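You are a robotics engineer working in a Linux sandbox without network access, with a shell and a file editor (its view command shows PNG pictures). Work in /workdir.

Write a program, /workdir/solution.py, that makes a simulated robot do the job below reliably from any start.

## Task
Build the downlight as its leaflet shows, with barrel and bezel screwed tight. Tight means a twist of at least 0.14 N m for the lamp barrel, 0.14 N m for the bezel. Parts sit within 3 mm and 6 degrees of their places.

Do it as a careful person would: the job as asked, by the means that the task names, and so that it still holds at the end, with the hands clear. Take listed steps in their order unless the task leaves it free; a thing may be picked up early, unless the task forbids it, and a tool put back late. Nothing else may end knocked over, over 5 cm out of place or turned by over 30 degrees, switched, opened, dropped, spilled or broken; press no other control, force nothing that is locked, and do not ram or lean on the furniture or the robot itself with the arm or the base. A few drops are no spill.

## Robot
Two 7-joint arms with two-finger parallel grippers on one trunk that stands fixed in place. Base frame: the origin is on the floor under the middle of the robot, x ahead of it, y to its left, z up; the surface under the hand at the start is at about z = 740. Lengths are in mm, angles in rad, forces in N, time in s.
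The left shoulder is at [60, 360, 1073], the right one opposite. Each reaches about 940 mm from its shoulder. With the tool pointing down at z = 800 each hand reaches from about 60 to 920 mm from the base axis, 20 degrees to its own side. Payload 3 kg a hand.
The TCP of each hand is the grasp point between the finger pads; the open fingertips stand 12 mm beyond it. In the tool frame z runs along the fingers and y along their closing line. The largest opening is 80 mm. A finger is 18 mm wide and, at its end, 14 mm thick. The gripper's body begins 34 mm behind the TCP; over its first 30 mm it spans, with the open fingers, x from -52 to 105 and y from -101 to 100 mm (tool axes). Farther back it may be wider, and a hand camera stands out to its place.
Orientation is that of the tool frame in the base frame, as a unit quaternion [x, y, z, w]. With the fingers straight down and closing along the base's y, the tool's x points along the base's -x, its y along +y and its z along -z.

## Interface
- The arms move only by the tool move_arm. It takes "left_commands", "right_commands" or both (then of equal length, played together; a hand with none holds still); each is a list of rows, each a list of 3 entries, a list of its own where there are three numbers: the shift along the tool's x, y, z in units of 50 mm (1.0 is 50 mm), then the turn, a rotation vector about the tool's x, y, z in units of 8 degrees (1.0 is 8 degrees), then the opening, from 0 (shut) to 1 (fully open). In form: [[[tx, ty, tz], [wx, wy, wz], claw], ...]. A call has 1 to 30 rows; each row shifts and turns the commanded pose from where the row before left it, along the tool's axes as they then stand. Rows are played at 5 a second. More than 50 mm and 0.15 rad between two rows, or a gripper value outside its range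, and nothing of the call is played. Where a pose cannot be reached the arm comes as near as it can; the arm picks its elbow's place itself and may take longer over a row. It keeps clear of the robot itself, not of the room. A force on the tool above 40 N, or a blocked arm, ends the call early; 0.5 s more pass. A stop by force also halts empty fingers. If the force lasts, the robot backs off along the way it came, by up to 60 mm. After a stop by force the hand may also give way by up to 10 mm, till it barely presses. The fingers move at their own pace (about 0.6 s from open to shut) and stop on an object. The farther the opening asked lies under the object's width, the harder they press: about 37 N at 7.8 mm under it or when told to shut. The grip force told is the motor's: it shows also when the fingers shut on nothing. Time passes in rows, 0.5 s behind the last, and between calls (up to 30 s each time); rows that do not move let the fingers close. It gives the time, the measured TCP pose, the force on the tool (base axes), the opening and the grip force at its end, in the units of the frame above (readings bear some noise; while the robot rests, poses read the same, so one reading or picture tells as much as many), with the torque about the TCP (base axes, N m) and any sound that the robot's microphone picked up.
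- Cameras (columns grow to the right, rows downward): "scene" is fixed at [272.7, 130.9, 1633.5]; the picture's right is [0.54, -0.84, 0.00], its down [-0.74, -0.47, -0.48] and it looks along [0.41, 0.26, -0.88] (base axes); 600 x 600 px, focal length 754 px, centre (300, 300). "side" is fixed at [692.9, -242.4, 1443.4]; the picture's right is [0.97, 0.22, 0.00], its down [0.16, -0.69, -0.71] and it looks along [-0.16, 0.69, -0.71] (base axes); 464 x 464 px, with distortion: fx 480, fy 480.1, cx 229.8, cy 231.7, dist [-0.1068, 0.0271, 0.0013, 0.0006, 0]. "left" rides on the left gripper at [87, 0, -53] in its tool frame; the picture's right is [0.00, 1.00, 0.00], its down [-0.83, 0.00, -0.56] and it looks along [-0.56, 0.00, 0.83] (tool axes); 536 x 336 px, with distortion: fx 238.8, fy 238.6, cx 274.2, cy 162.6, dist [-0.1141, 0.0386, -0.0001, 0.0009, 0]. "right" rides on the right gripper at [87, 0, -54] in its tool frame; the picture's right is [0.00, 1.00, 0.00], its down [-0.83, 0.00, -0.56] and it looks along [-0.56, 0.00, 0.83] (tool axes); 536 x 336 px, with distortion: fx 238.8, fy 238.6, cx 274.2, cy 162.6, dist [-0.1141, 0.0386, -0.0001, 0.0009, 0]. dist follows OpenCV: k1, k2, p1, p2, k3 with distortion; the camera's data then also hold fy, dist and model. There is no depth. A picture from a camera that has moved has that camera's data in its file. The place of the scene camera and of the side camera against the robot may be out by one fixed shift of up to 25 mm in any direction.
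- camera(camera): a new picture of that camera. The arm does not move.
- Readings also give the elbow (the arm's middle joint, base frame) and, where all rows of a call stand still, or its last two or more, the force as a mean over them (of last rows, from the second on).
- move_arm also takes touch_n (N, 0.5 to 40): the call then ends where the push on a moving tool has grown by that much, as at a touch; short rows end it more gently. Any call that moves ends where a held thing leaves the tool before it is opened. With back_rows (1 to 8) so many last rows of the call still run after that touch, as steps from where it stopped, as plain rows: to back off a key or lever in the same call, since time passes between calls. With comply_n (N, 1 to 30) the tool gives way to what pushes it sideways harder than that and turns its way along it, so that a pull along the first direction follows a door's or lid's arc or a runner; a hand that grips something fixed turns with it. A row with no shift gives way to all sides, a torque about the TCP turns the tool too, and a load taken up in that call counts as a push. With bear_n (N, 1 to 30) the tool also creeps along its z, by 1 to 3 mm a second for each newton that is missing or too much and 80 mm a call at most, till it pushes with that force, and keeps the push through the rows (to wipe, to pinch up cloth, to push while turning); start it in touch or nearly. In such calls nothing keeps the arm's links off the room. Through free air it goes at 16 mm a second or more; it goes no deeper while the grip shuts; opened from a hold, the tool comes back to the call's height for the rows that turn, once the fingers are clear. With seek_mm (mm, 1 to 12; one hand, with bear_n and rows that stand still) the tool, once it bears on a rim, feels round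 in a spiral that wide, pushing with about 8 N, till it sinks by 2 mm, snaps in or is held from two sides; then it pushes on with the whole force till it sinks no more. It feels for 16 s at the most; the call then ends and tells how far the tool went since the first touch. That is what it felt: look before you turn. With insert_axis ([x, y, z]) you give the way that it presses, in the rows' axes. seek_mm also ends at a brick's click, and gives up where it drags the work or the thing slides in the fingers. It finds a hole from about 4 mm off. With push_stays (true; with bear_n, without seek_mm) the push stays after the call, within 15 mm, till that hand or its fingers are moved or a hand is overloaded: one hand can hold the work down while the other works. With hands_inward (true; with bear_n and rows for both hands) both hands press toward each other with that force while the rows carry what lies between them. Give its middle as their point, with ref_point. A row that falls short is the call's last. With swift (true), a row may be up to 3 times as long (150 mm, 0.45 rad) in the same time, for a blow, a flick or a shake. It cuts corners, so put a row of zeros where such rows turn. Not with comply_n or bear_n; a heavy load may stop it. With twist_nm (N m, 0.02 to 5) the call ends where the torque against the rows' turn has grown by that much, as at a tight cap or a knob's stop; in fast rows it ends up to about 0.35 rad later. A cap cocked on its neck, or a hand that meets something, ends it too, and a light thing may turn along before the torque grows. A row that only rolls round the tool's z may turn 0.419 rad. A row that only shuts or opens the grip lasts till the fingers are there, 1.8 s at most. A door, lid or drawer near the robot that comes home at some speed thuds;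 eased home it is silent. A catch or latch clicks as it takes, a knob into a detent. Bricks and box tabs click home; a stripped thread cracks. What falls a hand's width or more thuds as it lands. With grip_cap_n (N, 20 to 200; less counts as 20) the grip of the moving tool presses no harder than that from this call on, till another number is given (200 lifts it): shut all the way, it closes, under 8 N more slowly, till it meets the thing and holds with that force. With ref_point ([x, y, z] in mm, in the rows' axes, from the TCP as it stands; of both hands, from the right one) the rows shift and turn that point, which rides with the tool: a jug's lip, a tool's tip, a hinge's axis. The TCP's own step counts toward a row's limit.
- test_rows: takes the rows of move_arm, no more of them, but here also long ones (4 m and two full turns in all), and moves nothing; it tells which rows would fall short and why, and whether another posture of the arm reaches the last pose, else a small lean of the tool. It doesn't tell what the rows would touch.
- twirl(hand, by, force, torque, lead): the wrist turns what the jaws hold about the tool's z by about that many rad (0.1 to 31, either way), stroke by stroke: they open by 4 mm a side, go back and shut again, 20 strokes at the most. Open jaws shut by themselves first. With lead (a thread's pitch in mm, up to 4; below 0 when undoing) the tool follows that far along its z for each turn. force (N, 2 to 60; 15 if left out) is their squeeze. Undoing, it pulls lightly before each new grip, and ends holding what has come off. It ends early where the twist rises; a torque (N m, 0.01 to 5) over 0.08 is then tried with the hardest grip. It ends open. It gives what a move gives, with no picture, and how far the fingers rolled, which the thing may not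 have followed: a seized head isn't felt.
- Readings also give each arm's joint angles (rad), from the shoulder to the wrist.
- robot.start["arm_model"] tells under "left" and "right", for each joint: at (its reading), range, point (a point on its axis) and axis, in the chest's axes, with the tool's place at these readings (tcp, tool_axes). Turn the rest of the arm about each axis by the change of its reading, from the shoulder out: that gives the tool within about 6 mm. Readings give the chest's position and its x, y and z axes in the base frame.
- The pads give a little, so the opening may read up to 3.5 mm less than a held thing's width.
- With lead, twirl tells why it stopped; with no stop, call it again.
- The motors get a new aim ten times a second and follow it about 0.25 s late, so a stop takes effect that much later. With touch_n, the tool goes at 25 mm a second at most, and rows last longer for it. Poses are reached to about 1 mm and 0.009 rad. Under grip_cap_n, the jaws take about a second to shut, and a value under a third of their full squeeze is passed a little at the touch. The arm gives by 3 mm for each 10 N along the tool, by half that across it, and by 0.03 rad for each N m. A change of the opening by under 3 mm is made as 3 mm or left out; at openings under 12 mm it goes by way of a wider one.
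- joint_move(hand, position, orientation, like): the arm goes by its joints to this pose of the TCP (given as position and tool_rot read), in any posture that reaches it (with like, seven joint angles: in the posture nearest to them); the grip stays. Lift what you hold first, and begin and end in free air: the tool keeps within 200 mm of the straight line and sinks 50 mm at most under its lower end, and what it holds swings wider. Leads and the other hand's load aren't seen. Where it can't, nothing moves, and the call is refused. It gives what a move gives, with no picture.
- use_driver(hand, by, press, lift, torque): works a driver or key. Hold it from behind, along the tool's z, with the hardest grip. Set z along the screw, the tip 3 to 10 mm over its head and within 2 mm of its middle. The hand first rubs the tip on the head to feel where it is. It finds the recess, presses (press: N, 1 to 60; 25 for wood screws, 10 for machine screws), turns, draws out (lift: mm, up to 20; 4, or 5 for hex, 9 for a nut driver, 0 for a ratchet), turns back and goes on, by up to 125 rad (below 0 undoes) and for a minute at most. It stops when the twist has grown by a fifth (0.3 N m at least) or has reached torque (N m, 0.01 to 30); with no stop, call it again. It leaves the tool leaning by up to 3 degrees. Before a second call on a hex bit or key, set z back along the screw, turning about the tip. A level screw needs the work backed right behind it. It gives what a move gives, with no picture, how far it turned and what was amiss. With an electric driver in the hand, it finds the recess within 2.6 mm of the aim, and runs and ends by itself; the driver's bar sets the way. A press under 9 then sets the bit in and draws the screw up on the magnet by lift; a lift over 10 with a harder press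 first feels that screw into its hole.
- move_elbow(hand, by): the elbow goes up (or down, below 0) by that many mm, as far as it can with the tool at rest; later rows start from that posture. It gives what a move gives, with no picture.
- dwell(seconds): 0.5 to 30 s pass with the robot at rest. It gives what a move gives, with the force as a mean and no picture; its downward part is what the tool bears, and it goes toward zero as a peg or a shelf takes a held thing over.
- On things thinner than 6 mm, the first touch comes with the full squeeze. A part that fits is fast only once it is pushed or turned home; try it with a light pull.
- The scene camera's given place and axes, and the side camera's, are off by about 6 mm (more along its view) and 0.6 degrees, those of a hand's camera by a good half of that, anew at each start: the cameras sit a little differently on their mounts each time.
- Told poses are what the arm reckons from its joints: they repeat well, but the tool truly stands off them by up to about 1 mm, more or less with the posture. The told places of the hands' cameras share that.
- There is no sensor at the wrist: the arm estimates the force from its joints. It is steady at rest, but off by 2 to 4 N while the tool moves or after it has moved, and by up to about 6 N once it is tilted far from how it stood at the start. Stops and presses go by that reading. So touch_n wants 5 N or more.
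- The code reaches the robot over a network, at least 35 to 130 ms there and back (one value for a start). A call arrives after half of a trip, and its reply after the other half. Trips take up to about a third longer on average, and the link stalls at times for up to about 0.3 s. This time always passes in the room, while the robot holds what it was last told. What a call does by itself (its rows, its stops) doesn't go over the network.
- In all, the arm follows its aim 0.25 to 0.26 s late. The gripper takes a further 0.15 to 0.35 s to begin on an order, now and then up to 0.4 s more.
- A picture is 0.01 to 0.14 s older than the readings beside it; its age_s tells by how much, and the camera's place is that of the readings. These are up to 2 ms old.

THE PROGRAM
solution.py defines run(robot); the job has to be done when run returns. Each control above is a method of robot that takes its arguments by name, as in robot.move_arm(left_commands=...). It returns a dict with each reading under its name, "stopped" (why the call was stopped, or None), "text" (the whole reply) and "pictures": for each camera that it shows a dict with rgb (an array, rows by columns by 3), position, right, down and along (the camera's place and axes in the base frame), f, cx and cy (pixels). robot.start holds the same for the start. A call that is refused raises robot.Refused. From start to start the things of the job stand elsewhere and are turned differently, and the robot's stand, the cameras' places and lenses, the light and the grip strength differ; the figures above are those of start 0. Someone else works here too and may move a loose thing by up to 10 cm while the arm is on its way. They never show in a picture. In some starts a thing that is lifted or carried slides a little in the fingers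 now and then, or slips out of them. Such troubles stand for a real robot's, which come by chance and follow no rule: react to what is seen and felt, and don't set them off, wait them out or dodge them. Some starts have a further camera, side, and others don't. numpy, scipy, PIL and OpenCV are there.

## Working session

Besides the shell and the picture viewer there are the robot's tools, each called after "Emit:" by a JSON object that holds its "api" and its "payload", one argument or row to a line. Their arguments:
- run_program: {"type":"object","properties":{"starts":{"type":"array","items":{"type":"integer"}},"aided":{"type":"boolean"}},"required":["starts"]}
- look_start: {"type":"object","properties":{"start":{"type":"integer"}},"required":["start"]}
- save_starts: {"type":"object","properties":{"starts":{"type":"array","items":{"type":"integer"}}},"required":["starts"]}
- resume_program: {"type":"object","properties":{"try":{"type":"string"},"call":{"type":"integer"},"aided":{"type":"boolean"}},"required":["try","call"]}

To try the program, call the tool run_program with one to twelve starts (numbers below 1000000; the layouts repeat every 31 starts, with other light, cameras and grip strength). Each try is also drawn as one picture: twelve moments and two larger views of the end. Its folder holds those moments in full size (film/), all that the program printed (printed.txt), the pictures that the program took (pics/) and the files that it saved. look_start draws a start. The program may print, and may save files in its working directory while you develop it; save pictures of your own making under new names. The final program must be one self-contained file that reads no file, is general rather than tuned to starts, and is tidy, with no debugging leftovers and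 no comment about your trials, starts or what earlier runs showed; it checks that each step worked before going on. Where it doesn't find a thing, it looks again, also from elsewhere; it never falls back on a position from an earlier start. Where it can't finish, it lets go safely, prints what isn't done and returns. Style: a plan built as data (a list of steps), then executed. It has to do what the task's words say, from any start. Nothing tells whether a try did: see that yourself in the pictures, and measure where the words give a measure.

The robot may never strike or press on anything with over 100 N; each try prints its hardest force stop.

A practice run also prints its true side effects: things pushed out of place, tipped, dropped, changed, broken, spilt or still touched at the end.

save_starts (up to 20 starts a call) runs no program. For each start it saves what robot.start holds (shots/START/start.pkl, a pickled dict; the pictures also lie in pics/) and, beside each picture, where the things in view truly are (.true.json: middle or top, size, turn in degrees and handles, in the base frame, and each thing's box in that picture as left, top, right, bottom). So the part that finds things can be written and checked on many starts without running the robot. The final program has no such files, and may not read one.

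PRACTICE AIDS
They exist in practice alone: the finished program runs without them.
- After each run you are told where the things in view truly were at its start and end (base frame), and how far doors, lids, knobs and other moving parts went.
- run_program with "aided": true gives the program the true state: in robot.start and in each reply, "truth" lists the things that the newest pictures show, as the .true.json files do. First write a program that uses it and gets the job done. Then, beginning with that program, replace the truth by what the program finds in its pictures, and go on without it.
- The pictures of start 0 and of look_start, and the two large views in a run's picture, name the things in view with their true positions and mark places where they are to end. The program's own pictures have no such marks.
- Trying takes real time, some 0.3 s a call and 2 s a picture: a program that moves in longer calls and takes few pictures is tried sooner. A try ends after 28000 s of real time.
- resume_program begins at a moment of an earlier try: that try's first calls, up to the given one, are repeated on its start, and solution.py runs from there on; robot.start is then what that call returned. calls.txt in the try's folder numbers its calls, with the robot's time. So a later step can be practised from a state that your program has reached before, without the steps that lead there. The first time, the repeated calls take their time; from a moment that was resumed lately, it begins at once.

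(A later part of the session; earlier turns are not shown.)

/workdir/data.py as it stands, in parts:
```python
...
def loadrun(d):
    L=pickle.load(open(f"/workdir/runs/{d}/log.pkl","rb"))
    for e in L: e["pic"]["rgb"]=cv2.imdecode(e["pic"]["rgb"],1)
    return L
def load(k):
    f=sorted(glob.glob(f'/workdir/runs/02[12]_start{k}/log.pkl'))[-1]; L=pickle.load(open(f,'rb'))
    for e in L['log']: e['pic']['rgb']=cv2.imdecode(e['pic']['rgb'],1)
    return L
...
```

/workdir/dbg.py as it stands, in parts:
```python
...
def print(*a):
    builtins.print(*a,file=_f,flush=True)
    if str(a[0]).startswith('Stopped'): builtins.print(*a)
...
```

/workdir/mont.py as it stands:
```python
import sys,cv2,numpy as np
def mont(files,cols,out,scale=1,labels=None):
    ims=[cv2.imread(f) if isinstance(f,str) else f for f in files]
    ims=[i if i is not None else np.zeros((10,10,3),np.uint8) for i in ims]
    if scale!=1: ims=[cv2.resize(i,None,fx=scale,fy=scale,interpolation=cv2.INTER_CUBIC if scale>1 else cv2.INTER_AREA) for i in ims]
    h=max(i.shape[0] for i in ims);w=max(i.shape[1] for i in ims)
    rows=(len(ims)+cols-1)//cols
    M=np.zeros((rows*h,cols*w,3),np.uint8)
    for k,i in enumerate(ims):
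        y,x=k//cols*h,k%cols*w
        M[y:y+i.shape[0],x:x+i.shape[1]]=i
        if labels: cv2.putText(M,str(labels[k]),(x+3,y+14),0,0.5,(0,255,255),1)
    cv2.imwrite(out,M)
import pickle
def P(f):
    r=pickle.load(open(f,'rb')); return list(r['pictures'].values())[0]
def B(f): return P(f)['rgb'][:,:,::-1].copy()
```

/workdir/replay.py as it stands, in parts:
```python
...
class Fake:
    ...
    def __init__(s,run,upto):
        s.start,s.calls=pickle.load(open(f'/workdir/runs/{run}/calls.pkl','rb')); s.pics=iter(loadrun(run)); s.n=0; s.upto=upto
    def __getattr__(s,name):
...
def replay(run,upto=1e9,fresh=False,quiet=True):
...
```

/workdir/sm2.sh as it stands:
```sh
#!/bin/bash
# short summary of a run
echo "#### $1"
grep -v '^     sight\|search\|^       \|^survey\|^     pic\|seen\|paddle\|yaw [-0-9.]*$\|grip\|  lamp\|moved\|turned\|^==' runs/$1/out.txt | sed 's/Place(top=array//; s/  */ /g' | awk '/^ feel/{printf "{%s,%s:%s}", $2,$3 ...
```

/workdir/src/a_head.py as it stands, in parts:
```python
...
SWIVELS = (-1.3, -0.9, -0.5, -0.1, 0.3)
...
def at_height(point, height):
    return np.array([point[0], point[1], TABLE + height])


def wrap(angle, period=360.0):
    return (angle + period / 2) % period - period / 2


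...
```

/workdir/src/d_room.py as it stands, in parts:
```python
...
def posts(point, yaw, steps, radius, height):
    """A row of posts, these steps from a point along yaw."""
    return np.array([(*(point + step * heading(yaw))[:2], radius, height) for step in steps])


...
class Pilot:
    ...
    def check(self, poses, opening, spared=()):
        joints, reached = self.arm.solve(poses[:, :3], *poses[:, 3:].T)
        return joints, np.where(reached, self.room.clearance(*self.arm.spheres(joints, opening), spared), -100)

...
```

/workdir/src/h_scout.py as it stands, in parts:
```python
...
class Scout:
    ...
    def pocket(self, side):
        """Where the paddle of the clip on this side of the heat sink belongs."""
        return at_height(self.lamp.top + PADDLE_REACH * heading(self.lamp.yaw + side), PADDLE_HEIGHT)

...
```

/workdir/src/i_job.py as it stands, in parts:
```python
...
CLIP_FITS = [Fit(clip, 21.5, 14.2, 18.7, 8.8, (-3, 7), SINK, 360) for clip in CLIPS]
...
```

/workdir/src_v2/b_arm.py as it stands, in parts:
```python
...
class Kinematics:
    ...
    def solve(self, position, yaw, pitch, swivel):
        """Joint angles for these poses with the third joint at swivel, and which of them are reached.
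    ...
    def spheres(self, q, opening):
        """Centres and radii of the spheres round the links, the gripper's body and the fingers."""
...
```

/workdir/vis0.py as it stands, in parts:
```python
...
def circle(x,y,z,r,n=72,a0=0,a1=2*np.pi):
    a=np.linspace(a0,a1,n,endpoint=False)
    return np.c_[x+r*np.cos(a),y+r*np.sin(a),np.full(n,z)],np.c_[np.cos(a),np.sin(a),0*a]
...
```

```bash
cd /workdir && ls; ls tries 2>/dev/null | tail -30; cat data.py vlib.py; cat lay.py
```

```text
__pycache__
build.sh
cal.pkl
cal028.pkl
cal2.npy
clips.sh
data.py
dbg.py
dbg_collect.py
ed.py
exp_drop.py
lay.py
lg.sh
lib0.py
mont.py
obs.pkl
pics
replay.py
runs
shots
sm.sh
sm2.sh
solution.py
src
src_v1
src_v2
start0
t1.py
t10.py
t11.py
t12.py
t13.py
t14.py
t15.py
t16.py
t17.py
t18.py
t19.py
t2.py
t20.py
t21.py
t22.py
t23.py
t24.py
t25.py
t26.py
t27.py
t28.py
t29.py
t3.py
t30.py
t31.py
t32.py
t33.py
t34.py
t35.py
t36.py
t37.py
t38.py
t39.py
t4.py
t40.py
t41.py
t5.py
t6.py
t7.py
t8.py
t9.py
vis0.py
vlib.py
import pickle,glob,cv2,numpy as np
def loadrun(d):
    L=pickle.load(open(f"/workdir/runs/{d}/log.pkl","rb"))
    for e in L: e["pic"]["rgb"]=cv2.imdecode(e["pic"]["rgb"],1)
    return L
def load(k):
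    f=sorted(glob.glob(f'/workdir/runs/02[12]_start{k}/log.pkl'))[-1]; L=pickle.load(open(f,'rb'))
    for e in L['log']: e['pic']['rgb']=cv2.imdecode(e['pic']['rgb'],1)
    return L
def bgr(e): return e['pic']['rgb'][:,:,::-1].copy()
import glob as _g
for _f in sorted(_g.glob('/workdir/src/[a-z]_*.py')): exec(compile(open(_f).read(),_f,'exec'))
from data import *; from mont import mont
import time,sys
np.set_printoptions(precision=2,suppress=True,linewidth=200)
def views(L,mount,pred=lambda l:True): return [View(e['pic'],e['opening'],mount) for e in L['log'] if pred(e['label'])]
def survey(l): return l[0]=='s' and len(l)==2
def truths(L):
    T={}
    for e in L['log']:
        if survey(e['label']):
            for t in e['truth']: T[(t['name'],tuple(t['centre']))]=t
    return list(T.values())
TN={SINK:'heat sink',LED:'led module',BARREL:'lamp barrel',REFLECTOR:'reflector',LENS:'frosted lens',BEZEL:'bezel'}
def tabof(V):
    t,ok=V[0].at(grid((580,320),100,4,0)); return np.median(t[ok],0)
def tpos(T,p): return np.r_[[t for t in T if t['name']==TN[p]][0]['centre'][:2],740+p.top]
def peak(v,p,c,tab,span=12,colour=True):
    G=grid(c,span+52,1.5,c[2]-740);s=likeness(v,p,G,tab,colour);s[np.linalg.norm(G-c,axis=-1)>span]=np.nan
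    if np.isnan(s).all(): return None,0
    i=np.unravel_index(np.nanargmax(s),s.shape);return G[i],s[i]
from vlib import *
import json,glob,pickle
class Fake:
    def __init__(s,st): s.start=st
def layout(k):
    st=pickle.load(open(f'shots/{k}/start.pkl','rb')); T={}
    for f in glob.glob(f'shots/{k}/pics/*.true.json'):
        d=json.load(open(f)); d=d if isinstance(d,list) else d.get('things',d)
        for t in d: T[(t['name'],tuple(t['centre']))]=t
    T=list(T.values()); g=lambda n:[t for t in T if t['name']==n]
    b=Builder(Fake(st)); room=b.room
    plug=[t for t in T if 'plug' in t['name']]
    if not plug or not g('downlight leaflet'): return None,T
    p=plug[0]; dx=p['centre'][0]-{'blue':0,'red':52,'green':104,'yellow':156}[p['name'].split()[0]]
    room.wall=p['centre'][1]+568; room.front=dx-58
    lf=g('downlight leaflet')[0]; n=heading(lf['yaw']-90); foot=np.array(lf['centre'])+96.5*n
    slant=-n[1]/n[0]; offset=foot[0]-slant*foot[1]; room.back=offset+slant*(room.wall-285)
    leaflet=np.r_[np.array([-1,slant])/np.hypot(1,slant)*np.cos(LEAFLET_LEAN),np.sin(LEAFLET_LEAN)]
    room.planes=np.array([[0,-1,0,room.wall],[*leaflet,-leaflet@[offset,0,TABLE]]])
    room.posts['clutter']=np.array([(x,y,11,100) for x in np.arange(dx+265,dx+350,12) for y in np.arange(room.wall-680,room.wall-535,12)])
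    for part,n in TN.items():
        if g(n): b.places[part]=Place(at_height(g(n)[0]['centre'],part.top),g(n)[0]['yaw'])
    if SINK in b.places: b.lamp=b.places.pop(SINK)
    for c,t in zip(CLIPS,g('spring clip')):
        b.places[c]=Place(at_height(t['centre']+9.3*heading(t['yaw']),20),t['yaw'])
        room.posts['holder']=np.array([(*(b.places[c].top-k*heading(t['yaw']))[:2],26,16) for k in range(5,90,21)])
    b.mark(); return b,T
if __name__=='__main__':
  for k in range(31):
    b,T=layout(k)
    if b is None: print(k,'no data'); continue
    s=''
    for fit in (*CLIP_FITS,LED_FIT,BARREL_FIT,REFLECTOR_FIT,LENS_FIT,BEZEL_FIT,SINK_FIT):
        part=fit.part; pl=b.lamp if part is SINK else b.places.get(part)
        if pl is None: s+='    ?'; continue
        yaws=wrap(pl.yaw,180)+np.array([-180,0,180]) if part in CLIPS else YAWS
        O=np.array(list(product(yaws,PITCHES,SWIVELS)))
        P=np.array([[*st,*o] for o in O for st in (pl.top+(105+1.7*max(o[1],0))*UP,at_height(pl.top,fit.grip+dip(o[1])))])
        gap=b.pilot.check(P,min(80,fit.width+18),(part,'holder') if part in CLIPS else ('lamp',) if part is SINK else (part,))[1].reshape(len(O),-1).min(1)
        s+=f'{gap.max():5.0f}'
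    print(k,s,round(b.room.wall),round(b.room.back),b.room.front)
```

```bash
cd /workdir && ls runs | tail -30; ls runs/030_start17; ./sm2.sh 030_start17 | cut -c1-1500
```

```text
026_start3
026_start4
026_start5
026_start6
026_start7
027_start10
027_start11
027_start12
027_start3
027_start4
027_start7
027_start8
027_start9
028_start3
028_start4
028_start5
028_start7
028_start8
029_start3
029_start4
029_start5
029_start8
030_start13
030_start14
030_start15
030_start16
030_start17
030_start18
030_start19
030_start9
calls.pkl
calls.txt
film
film.png
log.pkl
out.txt
pics
printed.txt
solution.py
#### 030_start17
room 544.0 844.0 432.0
mount heat sink [0.07 2.23 5.95 0.69 0.37 0.2 ] [ 0.76 0.36 -0.06] 6 [0.47 0.03 0.42 0.42 0.19 0.48]
site [4.0, 24.0, -14.0, 9.0, -0.0, 14.0] (array([644., 174., 780.]), 90) 20.0

take first clip [72. 0. -0.5] put {0.0,0.0:0.9}
take second clip [71. 10. -0.5] put {0.0,0.0:10.7}{-0.9,0.0:9.8}{0.9,0.0:0.4}
take LED module [ 0. 0. -0.5] LOST the LED module is not where it was

take LED module [ 0. 0. -0.5] put {0.0,0.0:-0.3}
take barrel [-60. 0. -0.5]  STOP move_arm stopped in row 5 (left hand): the held thing left the tool; the commanded pose is now the measured one time_s: 261.0 left_position: [683.8, 379.2, 882.8] l
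LOST the barrel slips out of the fingers

take barrel [90. 0. -0.5] put {0.0,0.0:-4.3}{-0.9,0.0:2.4}{0.9,0.0:-4.6}{0.0,-0.9:3.1}{0.0,0.9:3.2}{-0.9,-0.9:3.9}{-0.9,0.9:-4.5}{0.9,-0.9:3.1}{0.9,0.9:-3.7}{-1.8,0.0:3.9}{1.8,0.0:3.2}{-1.8,-0.9:3.9}{-1.8,0.9:3.3}{1.8,-0.9:4.1}{1.8,0.9:-4.5}{0.0,-1.8:3.4}{0.0,1.8:3.2}{-0.9,-1.8:3.9}{-0.9,1.8:3.3}{0.9,-1.8:4.1}{0.9,1.8:-4.5}lay down [539. 354. 740.] [90. 0. -0.5]
LOST the barrel does not go on as it is held

take barrel [ 0. 0. -0.5] put {0.0,0.0:-4.2}{-0.9,0.0:-4.3}{0.9,0.0:2.6}{0.0,-0.9:3.5}{0.0,0.9:3.4}{-0.9,-0.9:4.0}{-0.9,0.9:3.9}{0.9,-0.9:-4.3}{0.9,0.9:3.2}{-1.8,0.0:3.4}{1.8,0.0:-3.4}{-1.8,-0.9:4.1}{-1.8,0.9:3.9}{1.8,-0.9:4.0}{1.8,0.9:-3.8}{0.0,-1.8:4.0}{0.0,1.8:3.4}{-0.9,-1.8:4.1}{-0.9,1.8:4.1}{0.9,-1.8:3.3}{0.9,1.8:4.1}lay down [539. 354. 740.] [ 0. 0. -0.5]
LOST the barrel does not go on as it is held

take barrel [ 0. 0. -0.5] put <s6.2 0.18><s4.4 0.23>{0.0,0.0:11.1}<s4.8 0.2>{-0.9,0.0:10.6}<s3.0 0.22>{0.9,0.0:12.4}<s4.2 0.21>{0.0,-0.9:11.0}<s4.4 0.22>{0.0,0.9:10.9}<s3.0 0.23>{-0.9,-0.9:12.2}<s4.4 0.23>{-0.9,0.9:10.8} STOP move_arm stopped in row 1 (left hand): the force on the tool changed by as much as was asked; the commanded pose now lies on the row's line, as far along as the too
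<s4.2 0.24>{0.9,-0.9:11.1}<s4.4 0.23>{0.9,0.9:10.8}<s4.2 0.21>{-1.8,0.0:10.9} STOP move_arm stopped in row 1 (left hand): the force on the tool changed by as much as was asked; the commanded pose now lies on the row's line, as far along as the too
<s4.4 0.24>{1.8,0.0:10.7}<s2.8 0.22>{-1.8,-0.9:12.3}<s4.2 0.24>{-1.8,0.9:10.7} STOP move_arm stopped in row 1 (left hand): the force on the tool changed by as much as was asked; the commanded pose now lies on the row's line, as far along as the too
<s4.0 0.24>{1.8,-0.9:10.9}<s3.8 0.23>{1.8,0.9:11.1}<s3.8 0.2>{0.0,-1.8:11.0}<s4.0 0.22>{0.0,1.8:10.9}<s4.4 0.21>{-0.9,-1.8:10.4}<s4.2 0.24>{-0.9,1.8:10.5} STOP move_arm stopped in row 1 (left hand): the force on the tool changed by as much as was asked; the commanded pose now lies on the row's line, as far along as the too
<s4.0 0.23>{0.9,-1.8:10.9} STOP move_arm stopped in row 1 (left hand): the force on the tool changed by as much as was asked; the commanded pose now lies on the row's line, as far along as the too
<s3.8 0.23>{0.9,1.8:10.9}lay down [539. 354. 740.] [ 0. 0.34 -0.5 ]
 STOP move_arm stopped in row 1 (left hand): the force on the tool changed by as much as was asked; the commanded pose now lies on the row's line, as far along as the too
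LOST the barrel does not go on as it is held

take barrel [ 0. 0. -0.5] put {0.0,0.0:-3.8}{-0.9,0.0:-4.3}{0.9,0.0:3.2}{0.0,-0.9:3.3}{0.0,0.9:3.8}{-0.9,-0.9:3.3}{-0.9,0.9:-4.3}{0.9,-0.9:3.2}{0.9,0.9:3.1}{-1.8,0.0:-4.5}{1.8,0.0:5.1}{-1.8,-0.9:3.5}{-1.8,0.9:-4.0}{1.8,-0.9:3.9}{1.8,0.9:3.5}{0.0,-1.8:3.3}{0.0,1.8:3.1}{-0.9,-1.8:3.5}{-0.9,1.8:-4.0}{0.9,-1.8:3.2}{0.9,1.8:3.8}lay down [539. 354. 740.] [ 0. 0. -0.5]
LOST the barrel does not go on as it is held

take barrel [ 0. 0. -0.5] put {0.0,0.0:-4.6}{-0.9,0.0:-3.9}{0.9,0.0:3.0}{0.0,-0.9:3.5}{0.0,0.9:-3.9}{-0.9,-0.9:3.1}{-0.9,0.9:-4.3}{0.9,-0.9:3.9}{0.9,0.9:3.1}{-1.8,0.0:4.0}{1.8,0.0:3.1}{-1.8,-0.9:3.3}{-1.8,0.9:-4.4}{1.8,-0.9:3.9}{1.8,0.9:3.1}{0.0,-1.8:3.3}{0.0,1.8:3.2}{-0.9,-1.8:3.8}{-0.9,1.8:4.0}{0.9,-1.8:3.1}{0.9,1.8:3.2}lay down [539. 354. 740.] [ 0. 0. -0.5]
LOST the barrel does not go on as it is held

take barrel [ 0. 0. -0.5] put {0.0,0.0:-4.6}{-0.9,0.0:-4.4}{0.9,0.0:3.2}{0.0,-0.9:3.2}{0.0,0.9:3.0}{-0.9,-0.9:3.7}{-0.9,0.9:-4.5}{0.9,-0.9:3.3}{0.9,0.9:-4.6}{-1.8,0.0:3.4}{1.8,0.0:3.9}{-1.8,-0.9:3.3}{-1.8,0.9:3.3}{1.8,-0.9:4.2}{1.8,0.9:3.0}{0.0,-1.8:3.2}{0.0,1.8:4.1}{-0.9,-1.8:4.1}{-0.9,1.8:2.9}{0.9,-1.8:3.3}{0.9,1.8:4.1}lay down [539. 354. 740.] [ 0. 0. -0.5]
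LOST the barrel does not go on as it is held

take barrel [ 0. 0. -0.5] put {0.0,0.0:-5.4}{-0.9,0.0:-4.6}{0.9,0.0:3.4}{0.0,-0.9:2.6}{0.0,0.9:2.5}{-0.9,-0.9:-5.2}{-0.9,0.9:-5.2}{0.9,-0.9:2.7}{0.9,0.9:-5.2}{-1.8,0.0:3.2}{1.8,0.0:-5.2}{-1.8,-0.9:2.3}{-1.8,0.9:2.4}{1.8,-0.9:2.6}{1.8,0.9:3.2}{0.0,-1.8:2.6}{0.0,1.8:3.0}{-0.9,-1.8:2.5}{-0.9,1.8:2.5}{0.9,-1.8:2.4}{0.9,1.8:3.1}lay down [539. 354. 740.] [ 0. 0. -0.5]
LOST the barrel does not go on as it is held
Stopped: the barrel does not go on as it is held. Not done: set the barrel on; screw the barrel tight; put the reflector in; lay the lens on; set the bezel on; screw the 
```

View /workdir/start0/pics/000_scene.png

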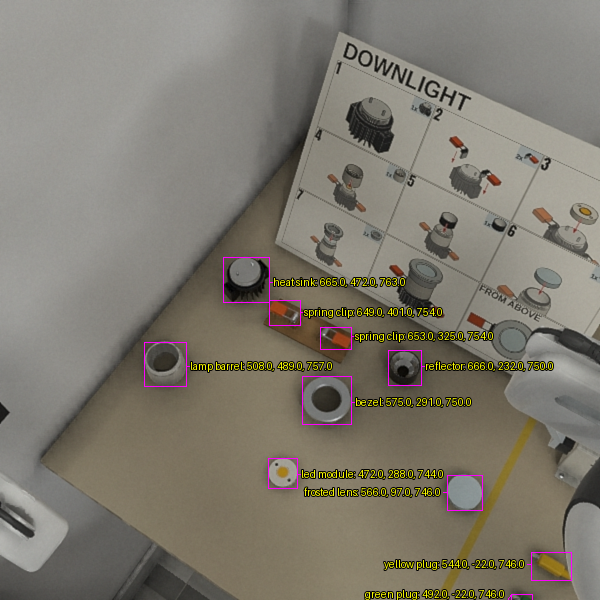

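```bash
cd /workdir && cat > t42.py <<'E'
from vlib import *
L=loadrun('030_start17')
last=None
for i,e in enumerate(L):
    for t in e['truth'] or []:
        if t['name'] in('lamp barrel','downlight leaflet'):
            k=(t['name'],tuple(t['centre']),t['tilt'])
            if t['name']=='lamp barrel':
                if k!=last: print(i,e['call'],k); last=k
ll=None
for i,e in enumerate(L):
    for t in e['truth'] or []:
        if t['name']=='downlight leaflet':
            k=(tuple(t['centre']),t['yaw'],t['tilt'])
            if k!=ll: print('leaf',i,e['call'],k); ll=k
print(L[30]['truth'][0])
E
python3 t42.py | head -70; cat runs/030_start17/printed.txt | tail -20
```

```text
0 4 ('lamp barrel', (684.0, 380.0, 757.0), 0)
46 232 ('lamp barrel', (743.0, 454.0, 757.0), 180)
52 254 ('lamp barrel', (743.0, 455.0, 757.0), 180)
53 259 ('lamp barrel', (626.0, 219.0, 881.0), 180)
54 261 ('lamp barrel', (627.0, 174.0, 822.0), 180)
55 275 ('lamp barrel', (626.0, 174.0, 789.0), 180)
56 284 ('lamp barrel', (627.0, 173.0, 796.0), 180)
57 299 ('lamp barrel', (627.0, 174.0, 789.0), 180)
58 308 ('lamp barrel', (627.0, 174.0, 797.0), 180)
59 316 ('lamp barrel', (625.0, 173.0, 797.0), 180)
60 324 ('lamp barrel', (628.0, 171.0, 798.0), 180)
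61 339 ('lamp barrel', (626.0, 173.0, 789.0), 180)
62 347 ('lamp barrel', (628.0, 174.0, 797.0), 180)
63 362 ('lamp barrel', (625.0, 174.0, 790.0), 180)
64 370 ('lamp barrel', (627.0, 171.0, 798.0), 180)
65 378 ('lamp barrel', (627.0, 176.0, 797.0), 180)
66 386 ('lamp barrel', (627.0, 171.0, 798.0), 180)
67 394 ('lamp barrel', (626.0, 171.0, 797.0), 180)
68 402 ('lamp barrel', (627.0, 175.0, 798.0), 180)
69 417 ('lamp barrel', (626.0, 175.0, 789.0), 180)
70 425 ('lamp barrel', (628.0, 173.0, 797.0), 180)
71 433 ('lamp barrel', (624.0, 174.0, 797.0), 180)
72 441 ('lamp barrel', (628.0, 172.0, 798.0), 180)
73 449 ('lamp barrel', (625.0, 173.0, 797.0), 180)
74 457 ('lamp barrel', (628.0, 175.0, 798.0), 180)
75 472 ('lamp barrel', (625.0, 174.0, 789.0), 180)
76 500 ('lamp barrel', (539.0, 354.0, 757.0), 180)
83 526 ('lamp barrel', (669.0, 175.0, 880.0), 179)
84 528 ('lamp barrel', (625.0, 174.0, 822.0), 180)
85 541 ('lamp barrel', (625.0, 175.0, 789.0), 180)
86 556 ('lamp barrel', (625.0, 174.0, 789.0), 180)
87 565 ('lamp barrel', (626.0, 174.0, 796.0), 180)
88 573 ('lamp barrel', (623.0, 173.0, 797.0), 180)
89 581 ('lamp barrel', (625.0, 175.0, 797.0), 180)
90 589 ('lamp barrel', (623.0, 173.0, 798.0), 180)
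91 597 ('lamp barrel', (624.0, 175.0, 798.0), 180)
92 612 ('lamp barrel', (626.0, 172.0, 789.0), 180)
93 620 ('lamp barrel', (626.0, 174.0, 797.0), 180)
94 628 ('lamp barrel', (623.0, 173.0, 797.0), 180)
95 642 ('lamp barrel', (627.0, 174.0, 790.0), 180)
96 650 ('lamp barrel', (623.0, 173.0, 798.0), 180)
97 658 ('lamp barrel', (623.0, 176.0, 798.0), 180)
98 666 ('lamp barrel', (627.0, 173.0, 798.0), 180)
99 681 ('lamp barrel', (626.0, 175.0, 790.0), 180)
100 689 ('lamp barrel', (625.0, 172.0, 798.0), 180)
101 697 ('lamp barrel', (625.0, 175.0, 797.0), 180)
102 705 ('lamp barrel', (624.0, 173.0, 798.0), 180)
103 713 ('lamp barrel', (623.0, 175.0, 798.0), 180)
104 721 ('lamp barrel', (626.0, 172.0, 797.0), 180)
105 729 ('lamp barrel', (626.0, 177.0, 798.0), 180)
106 755 ('lamp barrel', (538.0, 354.0, 757.0), 180)
112 776 ('lamp barrel', (538.0, 353.0, 757.0), 180)
113 781 ('lamp barrel', (671.0, 176.0, 860.0), 179)
114 783 ('lamp barrel', (626.0, 175.0, 802.0), 179)
115 787 ('lamp barrel', (626.0, 174.0, 789.0), 180)
117 797 ('lamp barrel', (628.0, 174.0, 789.0), 180)
119 807 ('lamp barrel', (627.0, 174.0, 789.0), 180)
120 812 ('lamp barrel', (626.0, 174.0, 789.0), 180)
122 822 ('lamp barrel', (628.0, 173.0, 789.0), 180)
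123 827 ('lamp barrel', (628.0, 174.0, 789.0), 180)
124 832 ('lamp barrel', (626.0, 175.0, 789.0), 180)
125 837 ('lamp barrel', (627.0, 174.0, 789.0), 180)
126 842 ('lamp barrel', (625.0, 173.0, 789.0), 180)
127 847 ('lamp barrel', (625.0, 174.0, 789.0), 180)
128 852 ('lamp barrel', (628.0, 173.0, 789.0), 180)
129 857 ('lamp barrel', (628.0, 174.0, 789.0), 180)
130 862 ('lamp barrel', (628.0, 173.0, 789.0), 180)
131 867 ('lamp barrel', (627.0, 176.0, 789.0), 180)
132 872 ('lamp barrel', (626.0, 173.0, 789.0), 180)
133 877 ('lamp barrel', (626.0, 174.0, 789.0), 180)
Stopped: the barrel does not go on as it is held. Not done: set the barrel on; screw the barrel tight; put the reflector in; lay the lens on; set the bezel on; screw the bezel tight.Exception ignored on flushing sys.stdout:
BrokenPipeError: [Errno 32] Broken pipe
```

```bash
cd /workdir && for r in 14 16 18 19; do ./sm2.sh 030_start$r | cut -c1-300 | head -24; done; grep -n "^survey" runs/030_start16/out.txt | head -3 | cut -c1-900
```

```text
#### 030_start14
room 544.0 740.5326086956522 328.0
mount heat sink [-1.73 2.68 -4.65 0.58 0.8 0.31] [-0.55 -0.55 -0.38] 6 [0.28 0.07 0.08 0.68 0.14 0.35]
site [-2.0, 20.0, 1.0, 19.0, 11.0, 6.0] (array([530.53, 374. , 780. ]), 90) 20.0

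take first clip [77. 0. -0.5] put {0.0,0.0:9.6}{-0.9,0.0:10.0}{0.9,0.0:0.8}
take second clip [75. 0. -0.5] put {0.0,0.0:10.1}{-0.9,0.0:10.0}{0.9,0.0:10.1}{-1.8,0.0:10.9}{1.8,0.0:10.9}{0.0,-0.9:10.1}{0.0,0.9:11.0}{-0.9,-0.9:0.1}
take LED module [15. 0. -0.5] put {0.0,0.0:6.3}{-0.9,0.0:-0.5}
take barrel [75. 0. -0.5] put {0.0,0.0:3.9}{-0.9,0.0:-0.4}
screw [60. 0. -0.5] 68.9 68.4 67.7 67.3 67.0 66.3 66.1 65.9 65.8 65.3 65.3 64.9 64.9 T25:0.244/42 
take reflector [60. 0. -0.5] put {0.0,0.0:-1.8}
take lens [-75. 0. -0.5] put {0.0,0.0:0.6}
take bezel [-60. 30. -0.5] LOST the bezel is not where it was

take bezel [-60. 30. -0.5] LOST the bezel is not where it was

take bezel [-60. 30. -0.5] LOST the bezel is not where it was

take bezel [-60. 30. -0.5] LOST the bezel is not where it was

take bezel [-60. 30. -0.5] LOST the bezel is not where it was

take bezel [-60. 30. -0.5] LOST the bezel is not where it was

#### 030_start16
 travel gap 10.5 0.0 [ 602. 300. 1047. 0. -34. -0.5]
room 644.0 740.6024027459954 328.0
mount heat sink [-0.63 0.61 -0.56 -0.07 0.71 -0.68] [ 0.97 -0.44 -0.3 ] 6 [0.18 0.18 0.19 0.05 0.13 0.21]
site [-0.0, 7.0, 13.0, -2.0, -4.0, -19.0] (array([610.6, 344. , 780. ]), 120) 20.0

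take first clip [97. 0. -0.5] put {0.0,0.0:9.9}{-0.9,0.0:9.9}{0.9,0.0:-0.2}
take second clip [-82. 0. -0.5] lay down [410.6 479. 740. ] [-90. 0. -0.5]
LOST the second clip does not go on as it is held
 lies [411.67 482.35 748.81] [2.79 3.61 2.55 2.6 3.25] (-90, Lie(height=7.7, tilt=16, roll=0))

take second clip [90. 0. -0.5] lay down [410.6 479. 740. ] [90. 0. -0.5]
LOST the second clip does not go on as it is held
 lies [410.89 478.42 749.38] [2.8 3.55 2.6 2.65 3.2 ] (-90, Lie(height=7.7, tilt=16, roll=0))

take second clip [-90. 0. -0.5] lay down [410.6 479. 740. ] [-90. 0. -0.5]
LOST the second clip does not go on as it is held
 lies [411.2 477.83 748.93] [2.78 3.6 2.56 2.61 3.23] (-90, Lie(height=7.7, tilt=16, roll=0))

take second clip [90. 0. -0.5] lay down [410.6 479. 740. ] [90. 0. -0.5]
LOST the second clip does not go on as it is held
 lies [409.99 477.95 749.14] [2.81 3.58 2.57 2.64 3.21] (-90, Lie(height=7.7, tilt=16, roll=0))

take second clip [-90. 0. -0.5] lay down [410.6 479. 740. ] [-90. 0. -0.5]
#### 030_start18
room 544.0 828.0 428.0
mount heat sink [-4.15 0.11 -1.9 0.35 0.52 0.12] [ 0.66 -0.04 -0.24] 6 [0.19 0.29 0.13 0.06 0.19 0.36]
site [-15.0, -1.0, -2.0, 6.0, 23.0, 8.0] (array([598., 364., 780.]), 150) 20.0
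Stopped: the heat sink is out of reach. Not done: give the heat sink room; put the first clip in; put the second clip in; set the LED module on its pins; set the barrel o

#### 030_start19
room 540.0 770.1675469483569 328.0
mount heat sink [2.48 3.23 2.09 0.68 0.15 0.49] [ 0.06 -1.02 -0.38] 6 [0.14 0.16 0.1 0.04 0.02 0.07]
site [28.0, 28.0, 14.0, 23.0, -8.0, -4.0] (array([500.17, 190. , 780. ]), 90) 20.0
Stopped: the heat sink is out of reach. Not done: give the heat sink room; put the first clip in; put the second clip in; set the LED module on its pins; set the barrel o

53:survey {'LED module': (array([482.48, 315.78, 747.5 ]), 0.0), 'lens': (array([575.27, 486.61, 752.  ]), 0.0), 'bezel': (array([615.7 , 166.51, 761.  ]), 0.0), 'barrel': (array([541.34, 279.42, 774.  ]), 0.0), 'reflector': (array([501.41, 436.89, 760.  ]), 0.0), 'first clip': (array([657.87, 514.4 , 760.  ]), 97.0), 'second clip': (array([670.04, 421.59, 760.  ]), -82.0)} Place(top=array([629.29, 278.08, 780.  ]), yaw=0.0, lie=Lie(height=20, tilt=0, roll=0))
113:survey {'LED module': (array([481.61, 316.14, 747.5 ]), 0.0), 'lens': (array([574.13, 486.86, 752.  ]), 0.0), 'bezel': (array([615.1 , 166.89, 761.  ]), 0.0), 'barrel': (array([540.45, 279.78, 774.  ]), 0.0), 'reflector': (array([500.42, 437.15, 760.  ]), 0.0), 'first clip': (array([656.7 , 514.66, 760.  ]), 97.0), 'second clip': (array([669.01, 421.93, 760.  ]), -82.0)} Place(top=array([628.53, 278.37, 780.  ]), yaw=0.0, lie=Lie(height=20, tilt=0, roll=0))
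239:survey {'LED module': (array([481.83, 316.31, 747.5 ]), 0.0), 'lens': (array([574.2 , 486.93, 752.  ]), 0.0), 'bezel': (array([615.52, 167.01, 761.  ]), 0.0), 'barrel': (array([540.55, 280.16, 774.  ]), 0.0), 'reflector': (array([500.63, 437.33, 760.  ]), 0.0), 'second clip': (array([412.33, 482.48, 747.94]), 0)} Place(top=array([628.65, 279.15, 780.  ]), yaw=-35.12658026172119, lie=Lie(height=20, tilt=0, roll=0))
```

```bash
cd /workdir && grep -l "slips out" runs/*/out.txt; for f in $(grep -l "slips out" runs/02[4-9]*/out.txt runs/03*/out.txt); do echo $f; grep -B3 "slips out" $f | grep -v sight | cut -c1-220 | head -8; done 2>/dev/null | head -70
```

```text
runs/026_start3/out.txt
runs/027_start11/out.txt
runs/027_start4/out.txt
runs/027_start7/out.txt
runs/029_start3/out.txt
runs/030_start17/out.txt
runs/026_start3/out.txt
   grip [-0.24  0.29 46.  ] 38.8
     pic 16 call 49 ('sink', 501, 361, 763, 11, 0)
      STOP move_arm stopped in row 4 (left hand): the held thing left the tool; the commanded pose is now the measured one time_s: 75.8 left_position: [500.6, 361.7, 878.8] left_tool_rot: [0.709, 0.705, 0.0, 0.001] left_
LOST the heat sink slips out of the fingers
runs/027_start11/out.txt
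   seen [-0.04  0.15  0.  ]
   grip [ 0.02  0.65 24.1 ] 47.5
     pic 46 call 189 ('sink', 531, 62, 763, -12, 0) ('module', 532, 61, 784, 168, 0) ('clip', 486, 71, 762, 168, 4) ('clip', 577, 52, 762, -12, 4)
LOST the barrel slips out of the fingers
runs/027_start4/out.txt
   grip [-0.03  0.38 23.4 ] 59.0
     pic 87 call 494 ('sink', 392, 233, 763, -7, 0) ('module', 392, 233, 784, -9, 0) ('clip', 438, 226, 762, -7, 4) ('clip', 346, 239, 762, 173, 4) ('reflector', 392, 233, 800, 75, 0) ('lens', 392, 233, 813, 30, 0) ('bar
      STOP move_arm stopped in row 4 (left hand): the held thing left the tool; the commanded pose is now the measured one time_s: 549.7 left_position: [424.1, 390.7, 859.7] left_tool_rot: [0.0, 1.0, 0.002, -0.004] left_
LOST the bezel slips out of the fingers
runs/027_start7/out.txt
   grip [ 0.05 -0.12 15.8 ] 38.0
     pic 85 call 521 ('sink', 504, 85, 763, -66, 0) ('module', 504, 85, 784, -67, 0) ('clip', 523, 42, 762, -66, 4) ('clip', 485, 127, 762, 114, 4) ('reflector', 505, 85, 800, 93, 0) ('barrel', 504, 85, 789, 64, 0)
      STOP move_arm stopped in row 5 (left hand): the held thing left the tool; the commanded pose is now the measured one time_s: 547.4 left_position: [774.3, 253.2, 875.7] left_tool_rot: [0.379, 0.925, 0.002, 0.001] le
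LOST the lens slips out of the fingers
runs/029_start3/out.txt
shift second clip [-165.    25.    -0.5] 39.0 13.5
   grip [-0.76  0.78 -0.08] 38.8
      STOP move_arm stopped in row 5 (left hand): the held thing left the tool; the commanded pose is now the measured one time_s: 308.3 left_position: [683.0, 196.3, 858.4] left_tool_rot: [0.967, 0.129, -0.216, 0.028] l
LOST the second clip slips out of the fingers
--
   seen [ 0.44 -0.24  0.  ]
   grip [ 0.53 -0.6   0.1 ] 14.5
      STOP joint_move stopped (left hand): the held thing left the tool; the commanded pose is now the measured one time_s: 507.1 left_position: [613.6, 259.9, 877.4] left_tool_rot: [-0.186, 0.983, -0.002, 0.003] left_co
runs/030_start17/out.txt
   grip [-0.19 -0.33 -0.8 ] 47.3
     pic 45 call 226 ('sink', 626, 173, 763, 17, 0) ('module', 626, 173, 784, 17, 0) ('clip', 671, 187, 762, 17, 4) ('clip', 582, 160, 762, -163, 4)
      STOP move_arm stopped in row 5 (left hand): the held thing left the tool; the commanded pose is now the measured one time_s: 261.0 left_position: [683.8, 379.2, 882.8] left_tool_rot: [0.498, 0.867, 0.001, 0.002] le
LOST the barrel slips out of the fingers
```

```bash
cd /workdir && cat > t43.py <<'E'
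from replay import *
N=replay('030_start16',upto=150); b=N['b']; globals().update({k:v for k,v in N.items() if k[0]!='_'})
print(b.lamp,b.filled,b.room.planes,{getattr(k,'name',k):len(v) for k,v in b.room.posts.items()})
fit=CLIP_FITS[1]
for side in (0,180):
  for twist in (0,180):
    for yaw in wrap(b.lamp.yaw+side-twist)+np.array([-360,0,360]):
      if abs(yaw)>200: continue
      P=np.array([[*at_height(b.pocket(side),fit.seat+fit.grip),yaw,0,s] for s in SWIVELS])
      q,ok=b.pilot.arm.solve(P[:,:3],*P[:,3:].T); c,r=b.pilot.arm.spheres(q,24)
      gp=(c@b.room.planes[:,:3].T+b.room.planes[:,3]).min(-1)-r
      print(side,twist,round(yaw),ok*1,b.pilot.check(P,24,('lamp',))[1].round(),gp.min(1).round(),gp.argmin(1))
E
python3 t43.py
```

```text
end call 150 joint_move
```

```bash
cd /workdir && sed -i "s/if k\[0\]!='_'/if k[0]!='_' and k!='print'/" t43.py && python3 t43.py
```

```text
end call 150 joint_move
Place(top=array([628.32, 278.77, 780.  ]), yaw=np.float64(-35.65321329144942), lie=Lie(height=20, tilt=0, roll=0)) [0] [[  0.    -1.     0.   644.  ]
 [ -0.8   -0.11   0.59 196.85]] {'holder': 5, 'lamp': 3, 'clutter': 114, 'LED module': 1, 'lens': 1, 'bezel': 1, 'barrel': 1, 'reflector': 1}
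0 0 -36 [1 1 1 1 1] [21. 21. 21. 21. 21.] [41. 41. 41. 41. 41.] [26 26 26 26 26]
0 180 144 [1 0 0 0 0] [  21. -100. -100. -100. -100.] [41. 37. 29. 24. 24.] [48 27 27 27 18]
180 0 144 [1 1 0 0 0] [   1.    1. -100. -100. -100.] [106. 106. 100.  91.  89.] [48 48 27 27 18]
180 180 -36 [1 1 1 1 1] [1. 1. 1. 1. 1.] [107. 107. 107. 107. 107.] [26 26 26 26 26]
```

```bash
cd /workdir && cat > chg.py <<'E'
# prints when things that are no parts change in the truth log
from data import *; import sys
PARTS=('heat sink','led module','lamp barrel','reflector','frosted lens','bezel','spring clip')
for run in sys.argv[1:]:
    L=pickle.load(open(f"/workdir/runs/{run}/log.pkl","rb")); last={}
    for i,e in enumerate(L):
        for t in e['truth'] or []:
            if t['name'] in PARTS: continue
            k=(*t['centre'],t['yaw'],t['tilt'])
            if t['name'] in last and np.abs(np.subtract(k,last[t['name']][0])).max()>1.5: print(run,t['name'],last[t['name']],'->',k,'pic',i,'call',e['call'])
            last[t['name']]=(k,i,e['call'])
E
python3 chg.py $(ls runs | grep -E '^0(2[6-9]|3)')
```

```text
Traceback (most recent call last):
  File "/workdir/chg.py", line 9, in <module>
    k=(*t['centre'],t['yaw'],t['tilt'])
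                    ~^^^^^^^
KeyError: 'yaw'
```

```bash
cd /workdir && sed -i "s/t\['yaw'\],t\['tilt'\]/t.get('yaw',0),t.get('tilt',0)/" chg.py && python3 chg.py $(ls runs | grep -E '^0(2[6-9]|3)') 2>&1 | cut -c1-220 | head -40
```

```text
027_start8 green plug ((392.0, -22.0, 746.0, 90.0, 90), 15, 52) -> (382.0, -28.0, 746.0, 29.0, 90) pic 16 call 61
027_start8 green plug ((382.0, -28.0, 746.0, 29.0, 90), 23, 84) -> (382.0, -28.0, 746.0, 31.0, 90) pic 24 call 103
027_start8 green plug ((382.0, -28.0, 746.0, 31.0, 90), 24, 103) -> (382.0, -28.0, 746.0, 33.0, 90) pic 25 call 123
027_start8 green plug ((382.0, -28.0, 746.0, 33.0, 90), 25, 123) -> (382.0, -28.0, 746.0, 27.0, 90) pic 26 call 143
027_start8 green plug ((382.0, -28.0, 746.0, 27.0, 90), 27, 163) -> (382.0, -29.0, 746.0, 30.0, 90) pic 28 call 183
027_start8 green plug ((382.0, -29.0, 746.0, 30.0, 90), 35, 323) -> (382.0, -29.0, 746.0, 27.0, 90) pic 36 call 343
027_start8 green plug ((382.0, -29.0, 746.0, 27.0, 90), 36, 343) -> (382.0, -29.0, 746.0, 30.0, 90) pic 37 call 363
030_start13 green plug ((592.0, -22.0, 746.0, 90.0, 90), 68, 422) -> (592.0, -19.0, 746.0, -90.0, 90) pic 69 call 426
030_start16 downlight leaflet ((832.0, 375.0, 873.0, -83.0, 0), 17, 53) -> (836.0, 375.0, 873.0, -84.0, 0) pic 18 call 62
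030_start17 downlight leaflet ((938.0, 231.0, 873.0, -89.0, 0), 23, 96) -> (943.0, 231.0, 873.0, -90.0, 0) pic 24 call 106
```

```bash
cd /workdir && cat > calls.py <<'E'
# prints calls a..b of a run
import pickle,sys,numpy as np
from scipy.spatial.transform import Rotation as R
np.set_printoptions(precision=1,suppress=True,linewidth=200)
st,C=pickle.load(open(f'/workdir/runs/{sys.argv[1]}/calls.pkl','rb'))
for i in range(int(sys.argv[2]),int(sys.argv[3])):
    n,k,r=C[i]
    if 'left_position' not in r: print(i+1,n); continue
    T=R.from_quat(r['left_tool_rot']).as_matrix(); yaw=np.degrees(np.arctan2(-T[0,1],T[1,1]))
    h=np.array([np.cos(np.radians(yaw)),np.sin(np.radians(yaw)),0]); p=np.degrees(np.arctan2(T[:,2]@h,-T[2,2]))
    print(i+1,n,np.array(r['left_position']),round(yaw),round(p),r['left_gripper_width'],np.array(r['left_contact_force']),np.array(r['left_elbow']),r.get('stopped') or '',r.get('sound') or '')
E
python3 calls.py 030_start16 52 62; echo; python3 calls.py 030_start17 95 106; echo;  python3 calls.py 030_start13 419 427; grep -n "^take\|^screw" runs/030_start13/out.txt; tail -12 runs/030_start13/printed.txt
```

```text
53 camera
54 move_arm [656.7 516.1 804.4] 97 0 32.6 [ 0.7  2.5 -1.6] [ 316.1  350.9 1275.1]  
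55 move_arm [657.1 516.1 761.3] 97 0 32.6 [-0.1 -1.1  0. ] [ 334.2  353.9 1249.9]  
56 move_arm [657.1 516.2 761.2] 97 0 14.2 [ 1.1 -0.5 -1.8] [ 334.2  353.9 1249.9]  
57 move_arm [657.1 517.  781.7] 97 0 14.2 [ 1.9  1.2 -2. ] [ 326.2  353.  1263. ]  
58 move_arm [657.2 516.7 881.4] 97 0 14.2 [ 2.2  1.9 -1.3] [ 282.1  350.1 1312.2]  
59 joint_move [660.3 428.1 881.1] 53 0 14.2 [ 1.7  0.4 -1.5] [ 269.9  324.  1321.1]  
60 joint_move [663.  340.2 881.3] 9 0 14.2 [ 1.3 -0.8 -1.6] [ 262.  295. 1321.]  
61 joint_move [665.2 252.3 879.9] -35 0 14.2 [-0.6  0.5 -0.3] [ 257.   263.8 1315. ]  
62 camera

96 camera
97 move_arm [785.6 399.3 822.3] 72 10 32.0 [ 1.2 -0.1  0.9] [ 349.   294.1 1210.1]  
98 move_arm [784.7 398.7 762.3] 72 10 32.0 [0.2 0.9 0.5] [ 363.   295.9 1176.1]  
99 move_arm [784.7 398.8 763.3] 72 10 13.9 [0.4 0.8 0.4] [ 363.   295.9 1176.1]  
100 move_arm [785.  398.7 782.3] 72 10 13.9 [ 1.9 -0.2  0.4] [ 359.   294.9 1187.8]  
101 move_arm [784.6 399.6 882.5] 72 10 13.9 [ 2.6  1.3 -1.6] [ 332.9  297.  1240.9]  
102 joint_move [734.3 339.8 882.2] 13 7 13.9 [3.5 0.9 0.9] [ 293.9  284.  1288.1]  
103 joint_move [683.8 280.8 881.3] -45 5 13.9 [3.  0.5 0.5] [ 264.   264.9 1308.9]  
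104 joint_move [633.3 221.8 881. ] -104 2 13.9 [2.5 1.4 0.2] [ 236.  254. 1326.]  
105 joint_move [582.2 161.9 880.3] -163 0 13.9 [2.2 1.8 0.1] [ 207.   249.8 1343. ]  
106 camera

420 camera
421 move_arm [587.1  43.9 797.2] 0 0 56.6 [-1.7  0.7  3.1] [ 236.9  173.  1273.9]  
422 camera
423 move_arm [586.8  43.7 797.2] 0 0 56.6 [-1.4  0.5  2.6] [ 236.9  173.  1273.9]  
424 move_arm [587.2  44.1 756.5] 0 0 56.6 [-0.3  0.1  2.7] [ 252.   164.1 1250. ]  
425 move_arm [587.   44.1 756.4] 0 0 38.1 [-0.6 -0.2  2.3] [ 252.   164.1 1250. ]  
426 camera
427 move_arm [587.1  44.2 776. ] 0 0 38.1 [-0.8 -0.2  0.7] [ 245.1  169.  1261.8]  
128:take first clip [63.  10.  -0.5]
166:take second clip [63.   0.  -0.5]
203:take LED module [-45.    0.   -0.5]
239:take barrel [15.   0.  -0.5]
270:screw [60.   0.  -0.5]
415:take reflector [ 0.   0.  -0.5]
455:take lens [ 0.   0.  -0.5]
486:take bezel [ 0.   0.  -0.5]
514:screw [60.   0.  -0.5]
```

```bash
cd /workdir && cat > t44.py <<'E'
from replay import *
import cv2
from mont import mont
ims=[]
for run in sys.argv[1:]:
    st,C=pickle.load(open(f'runs/{run}/calls.pkl','rb')); cams=[i for i,c in enumerate(C) if c[0]=='camera']
    N=replay(run,upto=cams[5]+1); b=N['b']; room=b.room
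    im=np.full((800,600,3),255,np.uint8); P=lambda p:(int(p[0]-300),int(700-p[1]))
    for name,ps in room.posts.items():
        for p in ps: cv2.circle(im,P(p),int(p[2]),(200,120,0),1)
    for p in room.litter: cv2.circle(im,P(p),2,(0,0,255),-1)
    for e in loadrun(run)[:6]:
        for t in e['truth']:
            if 'plug' in t['name'] or 'box' in t['name']: cv2.circle(im,P(t['centre']),5,(0,160,0),-1)
    cv2.putText(im,run,(10,30),0,1,(0,0,0),2); ims.append(cv2.resize(im,None,fx=.6,fy=.6,interpolation=cv2.INTER_AREA))
cv2.imwrite('pics/litter.png',np.hstack(ims))
E
python3 t44.py 030_start13 030_start14 030_start16 030_start9; python3 - <<'E'
import json,glob
for f in glob.glob('/workdir/shots/13/pics/*.true.json'):
    d=json.load(open(f)); d=d if isinstance(d,list) else d.get('things',d)
    for t in d:
        if 'plug' in t['name'] or 'leaf' in t['name']: print({k:v for k,v in t.items() if k!='box'})
    print()
E
```

```text
end call 20 joint_move
end call 20 joint_move
end call 23 joint_move
end call 20 joint_move
{'name': 'red plug', 'centre': [540.0, -22.0, 746.0], 'size': [13.0, 13.0, 50.0], 'yaw': 90.0, 'tilt': 90, 'foot_top_z': [740.0, 753.0]}
{'name': 'blue plug', 'centre': [488.0, -22.0, 746.0], 'size': [13.0, 13.0, 50.0], 'yaw': 90.0, 'tilt': 90, 'foot_top_z': [740.0, 753.0]}
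{'name': 'green plug', 'centre': [592.0, -22.0, 746.0], 'size': [13.0, 13.0, 50.0], 'yaw': 90.0, 'tilt': 90, 'foot_top_z': [740.0, 753.0]}
{'name': 'yellow plug', 'centre': [644.0, -22.0, 746.0], 'size': [13.0, 13.0, 50.0], 'yaw': 90.0, 'tilt': 90, 'foot_top_z': [740.0, 753.0]}

{'name': 'red plug', 'centre': [540.0, -22.0, 746.0], 'size': [13.0, 13.0, 50.0], 'yaw': 90.0, 'tilt': 90, 'foot_top_z': [740.0, 753.0]}
{'name': 'blue plug', 'centre': [488.0, -22.0, 746.0], 'size': [13.0, 13.0, 50.0], 'yaw': 90.0, 'tilt': 90, 'foot_top_z': [740.0, 753.0]}
{'name': 'green plug', 'centre': [592.0, -22.0, 746.0], 'size': [13.0, 13.0, 50.0], 'yaw': 90.0, 'tilt': 90, 'foot_top_z': [740.0, 753.0]}
{'name': 'yellow plug', 'centre': [644.0, -22.0, 746.0], 'size': [13.0, 13.0, 50.0], 'yaw': 90.0, 'tilt': 90, 'foot_top_z': [740.0, 753.0]}

{'name': 'red plug', 'centre': [540.0, -22.0, 746.0], 'size': [13.0, 13.0, 50.0], 'yaw': 90.0, 'tilt': 90, 'foot_top_z': [740.0, 753.0]}
{'name': 'blue plug', 'centre': [488.0, -22.0, 746.0], 'size': [13.0, 13.0, 50.0], 'yaw': 90.0, 'tilt': 90, 'foot_top_z': [740.0, 753.0]}
{'name': 'green plug', 'centre': [592.0, -22.0, 746.0], 'size': [13.0, 13.0, 50.0], 'yaw': 90.0, 'tilt': 90, 'foot_top_z': [740.0, 753.0]}
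{'name': 'yellow plug', 'centre': [644.0, -22.0, 746.0], 'size': [13.0, 13.0, 50.0], 'yaw': 90.0, 'tilt': 90, 'foot_top_z': [740.0, 753.0]}

{'name': 'red plug', 'centre': [540.0, -22.0, 746.0], 'size': [13.0, 13.0, 50.0], 'yaw': 90.0, 'tilt': 90, 'foot_top_z': [740.0, 753.0]}
{'name': 'blue plug', 'centre': [488.0, -22.0, 746.0], 'size': [13.0, 13.0, 50.0], 'yaw': 90.0, 'tilt': 90, 'foot_top_z': [740.0, 753.0]}
{'name': 'green plug', 'centre': [592.0, -22.0, 746.0], 'size': [13.0, 13.0, 50.0], 'yaw': 90.0, 'tilt': 90, 'foot_top_z': [740.0, 753.0]}
{'name': 'yellow plug', 'centre': [644.0, -22.0, 746.0], 'size': [13.0, 13.0, 50.0], 'yaw': 90.0, 'tilt': 90, 'foot_top_z': [740.0, 753.0]}
```

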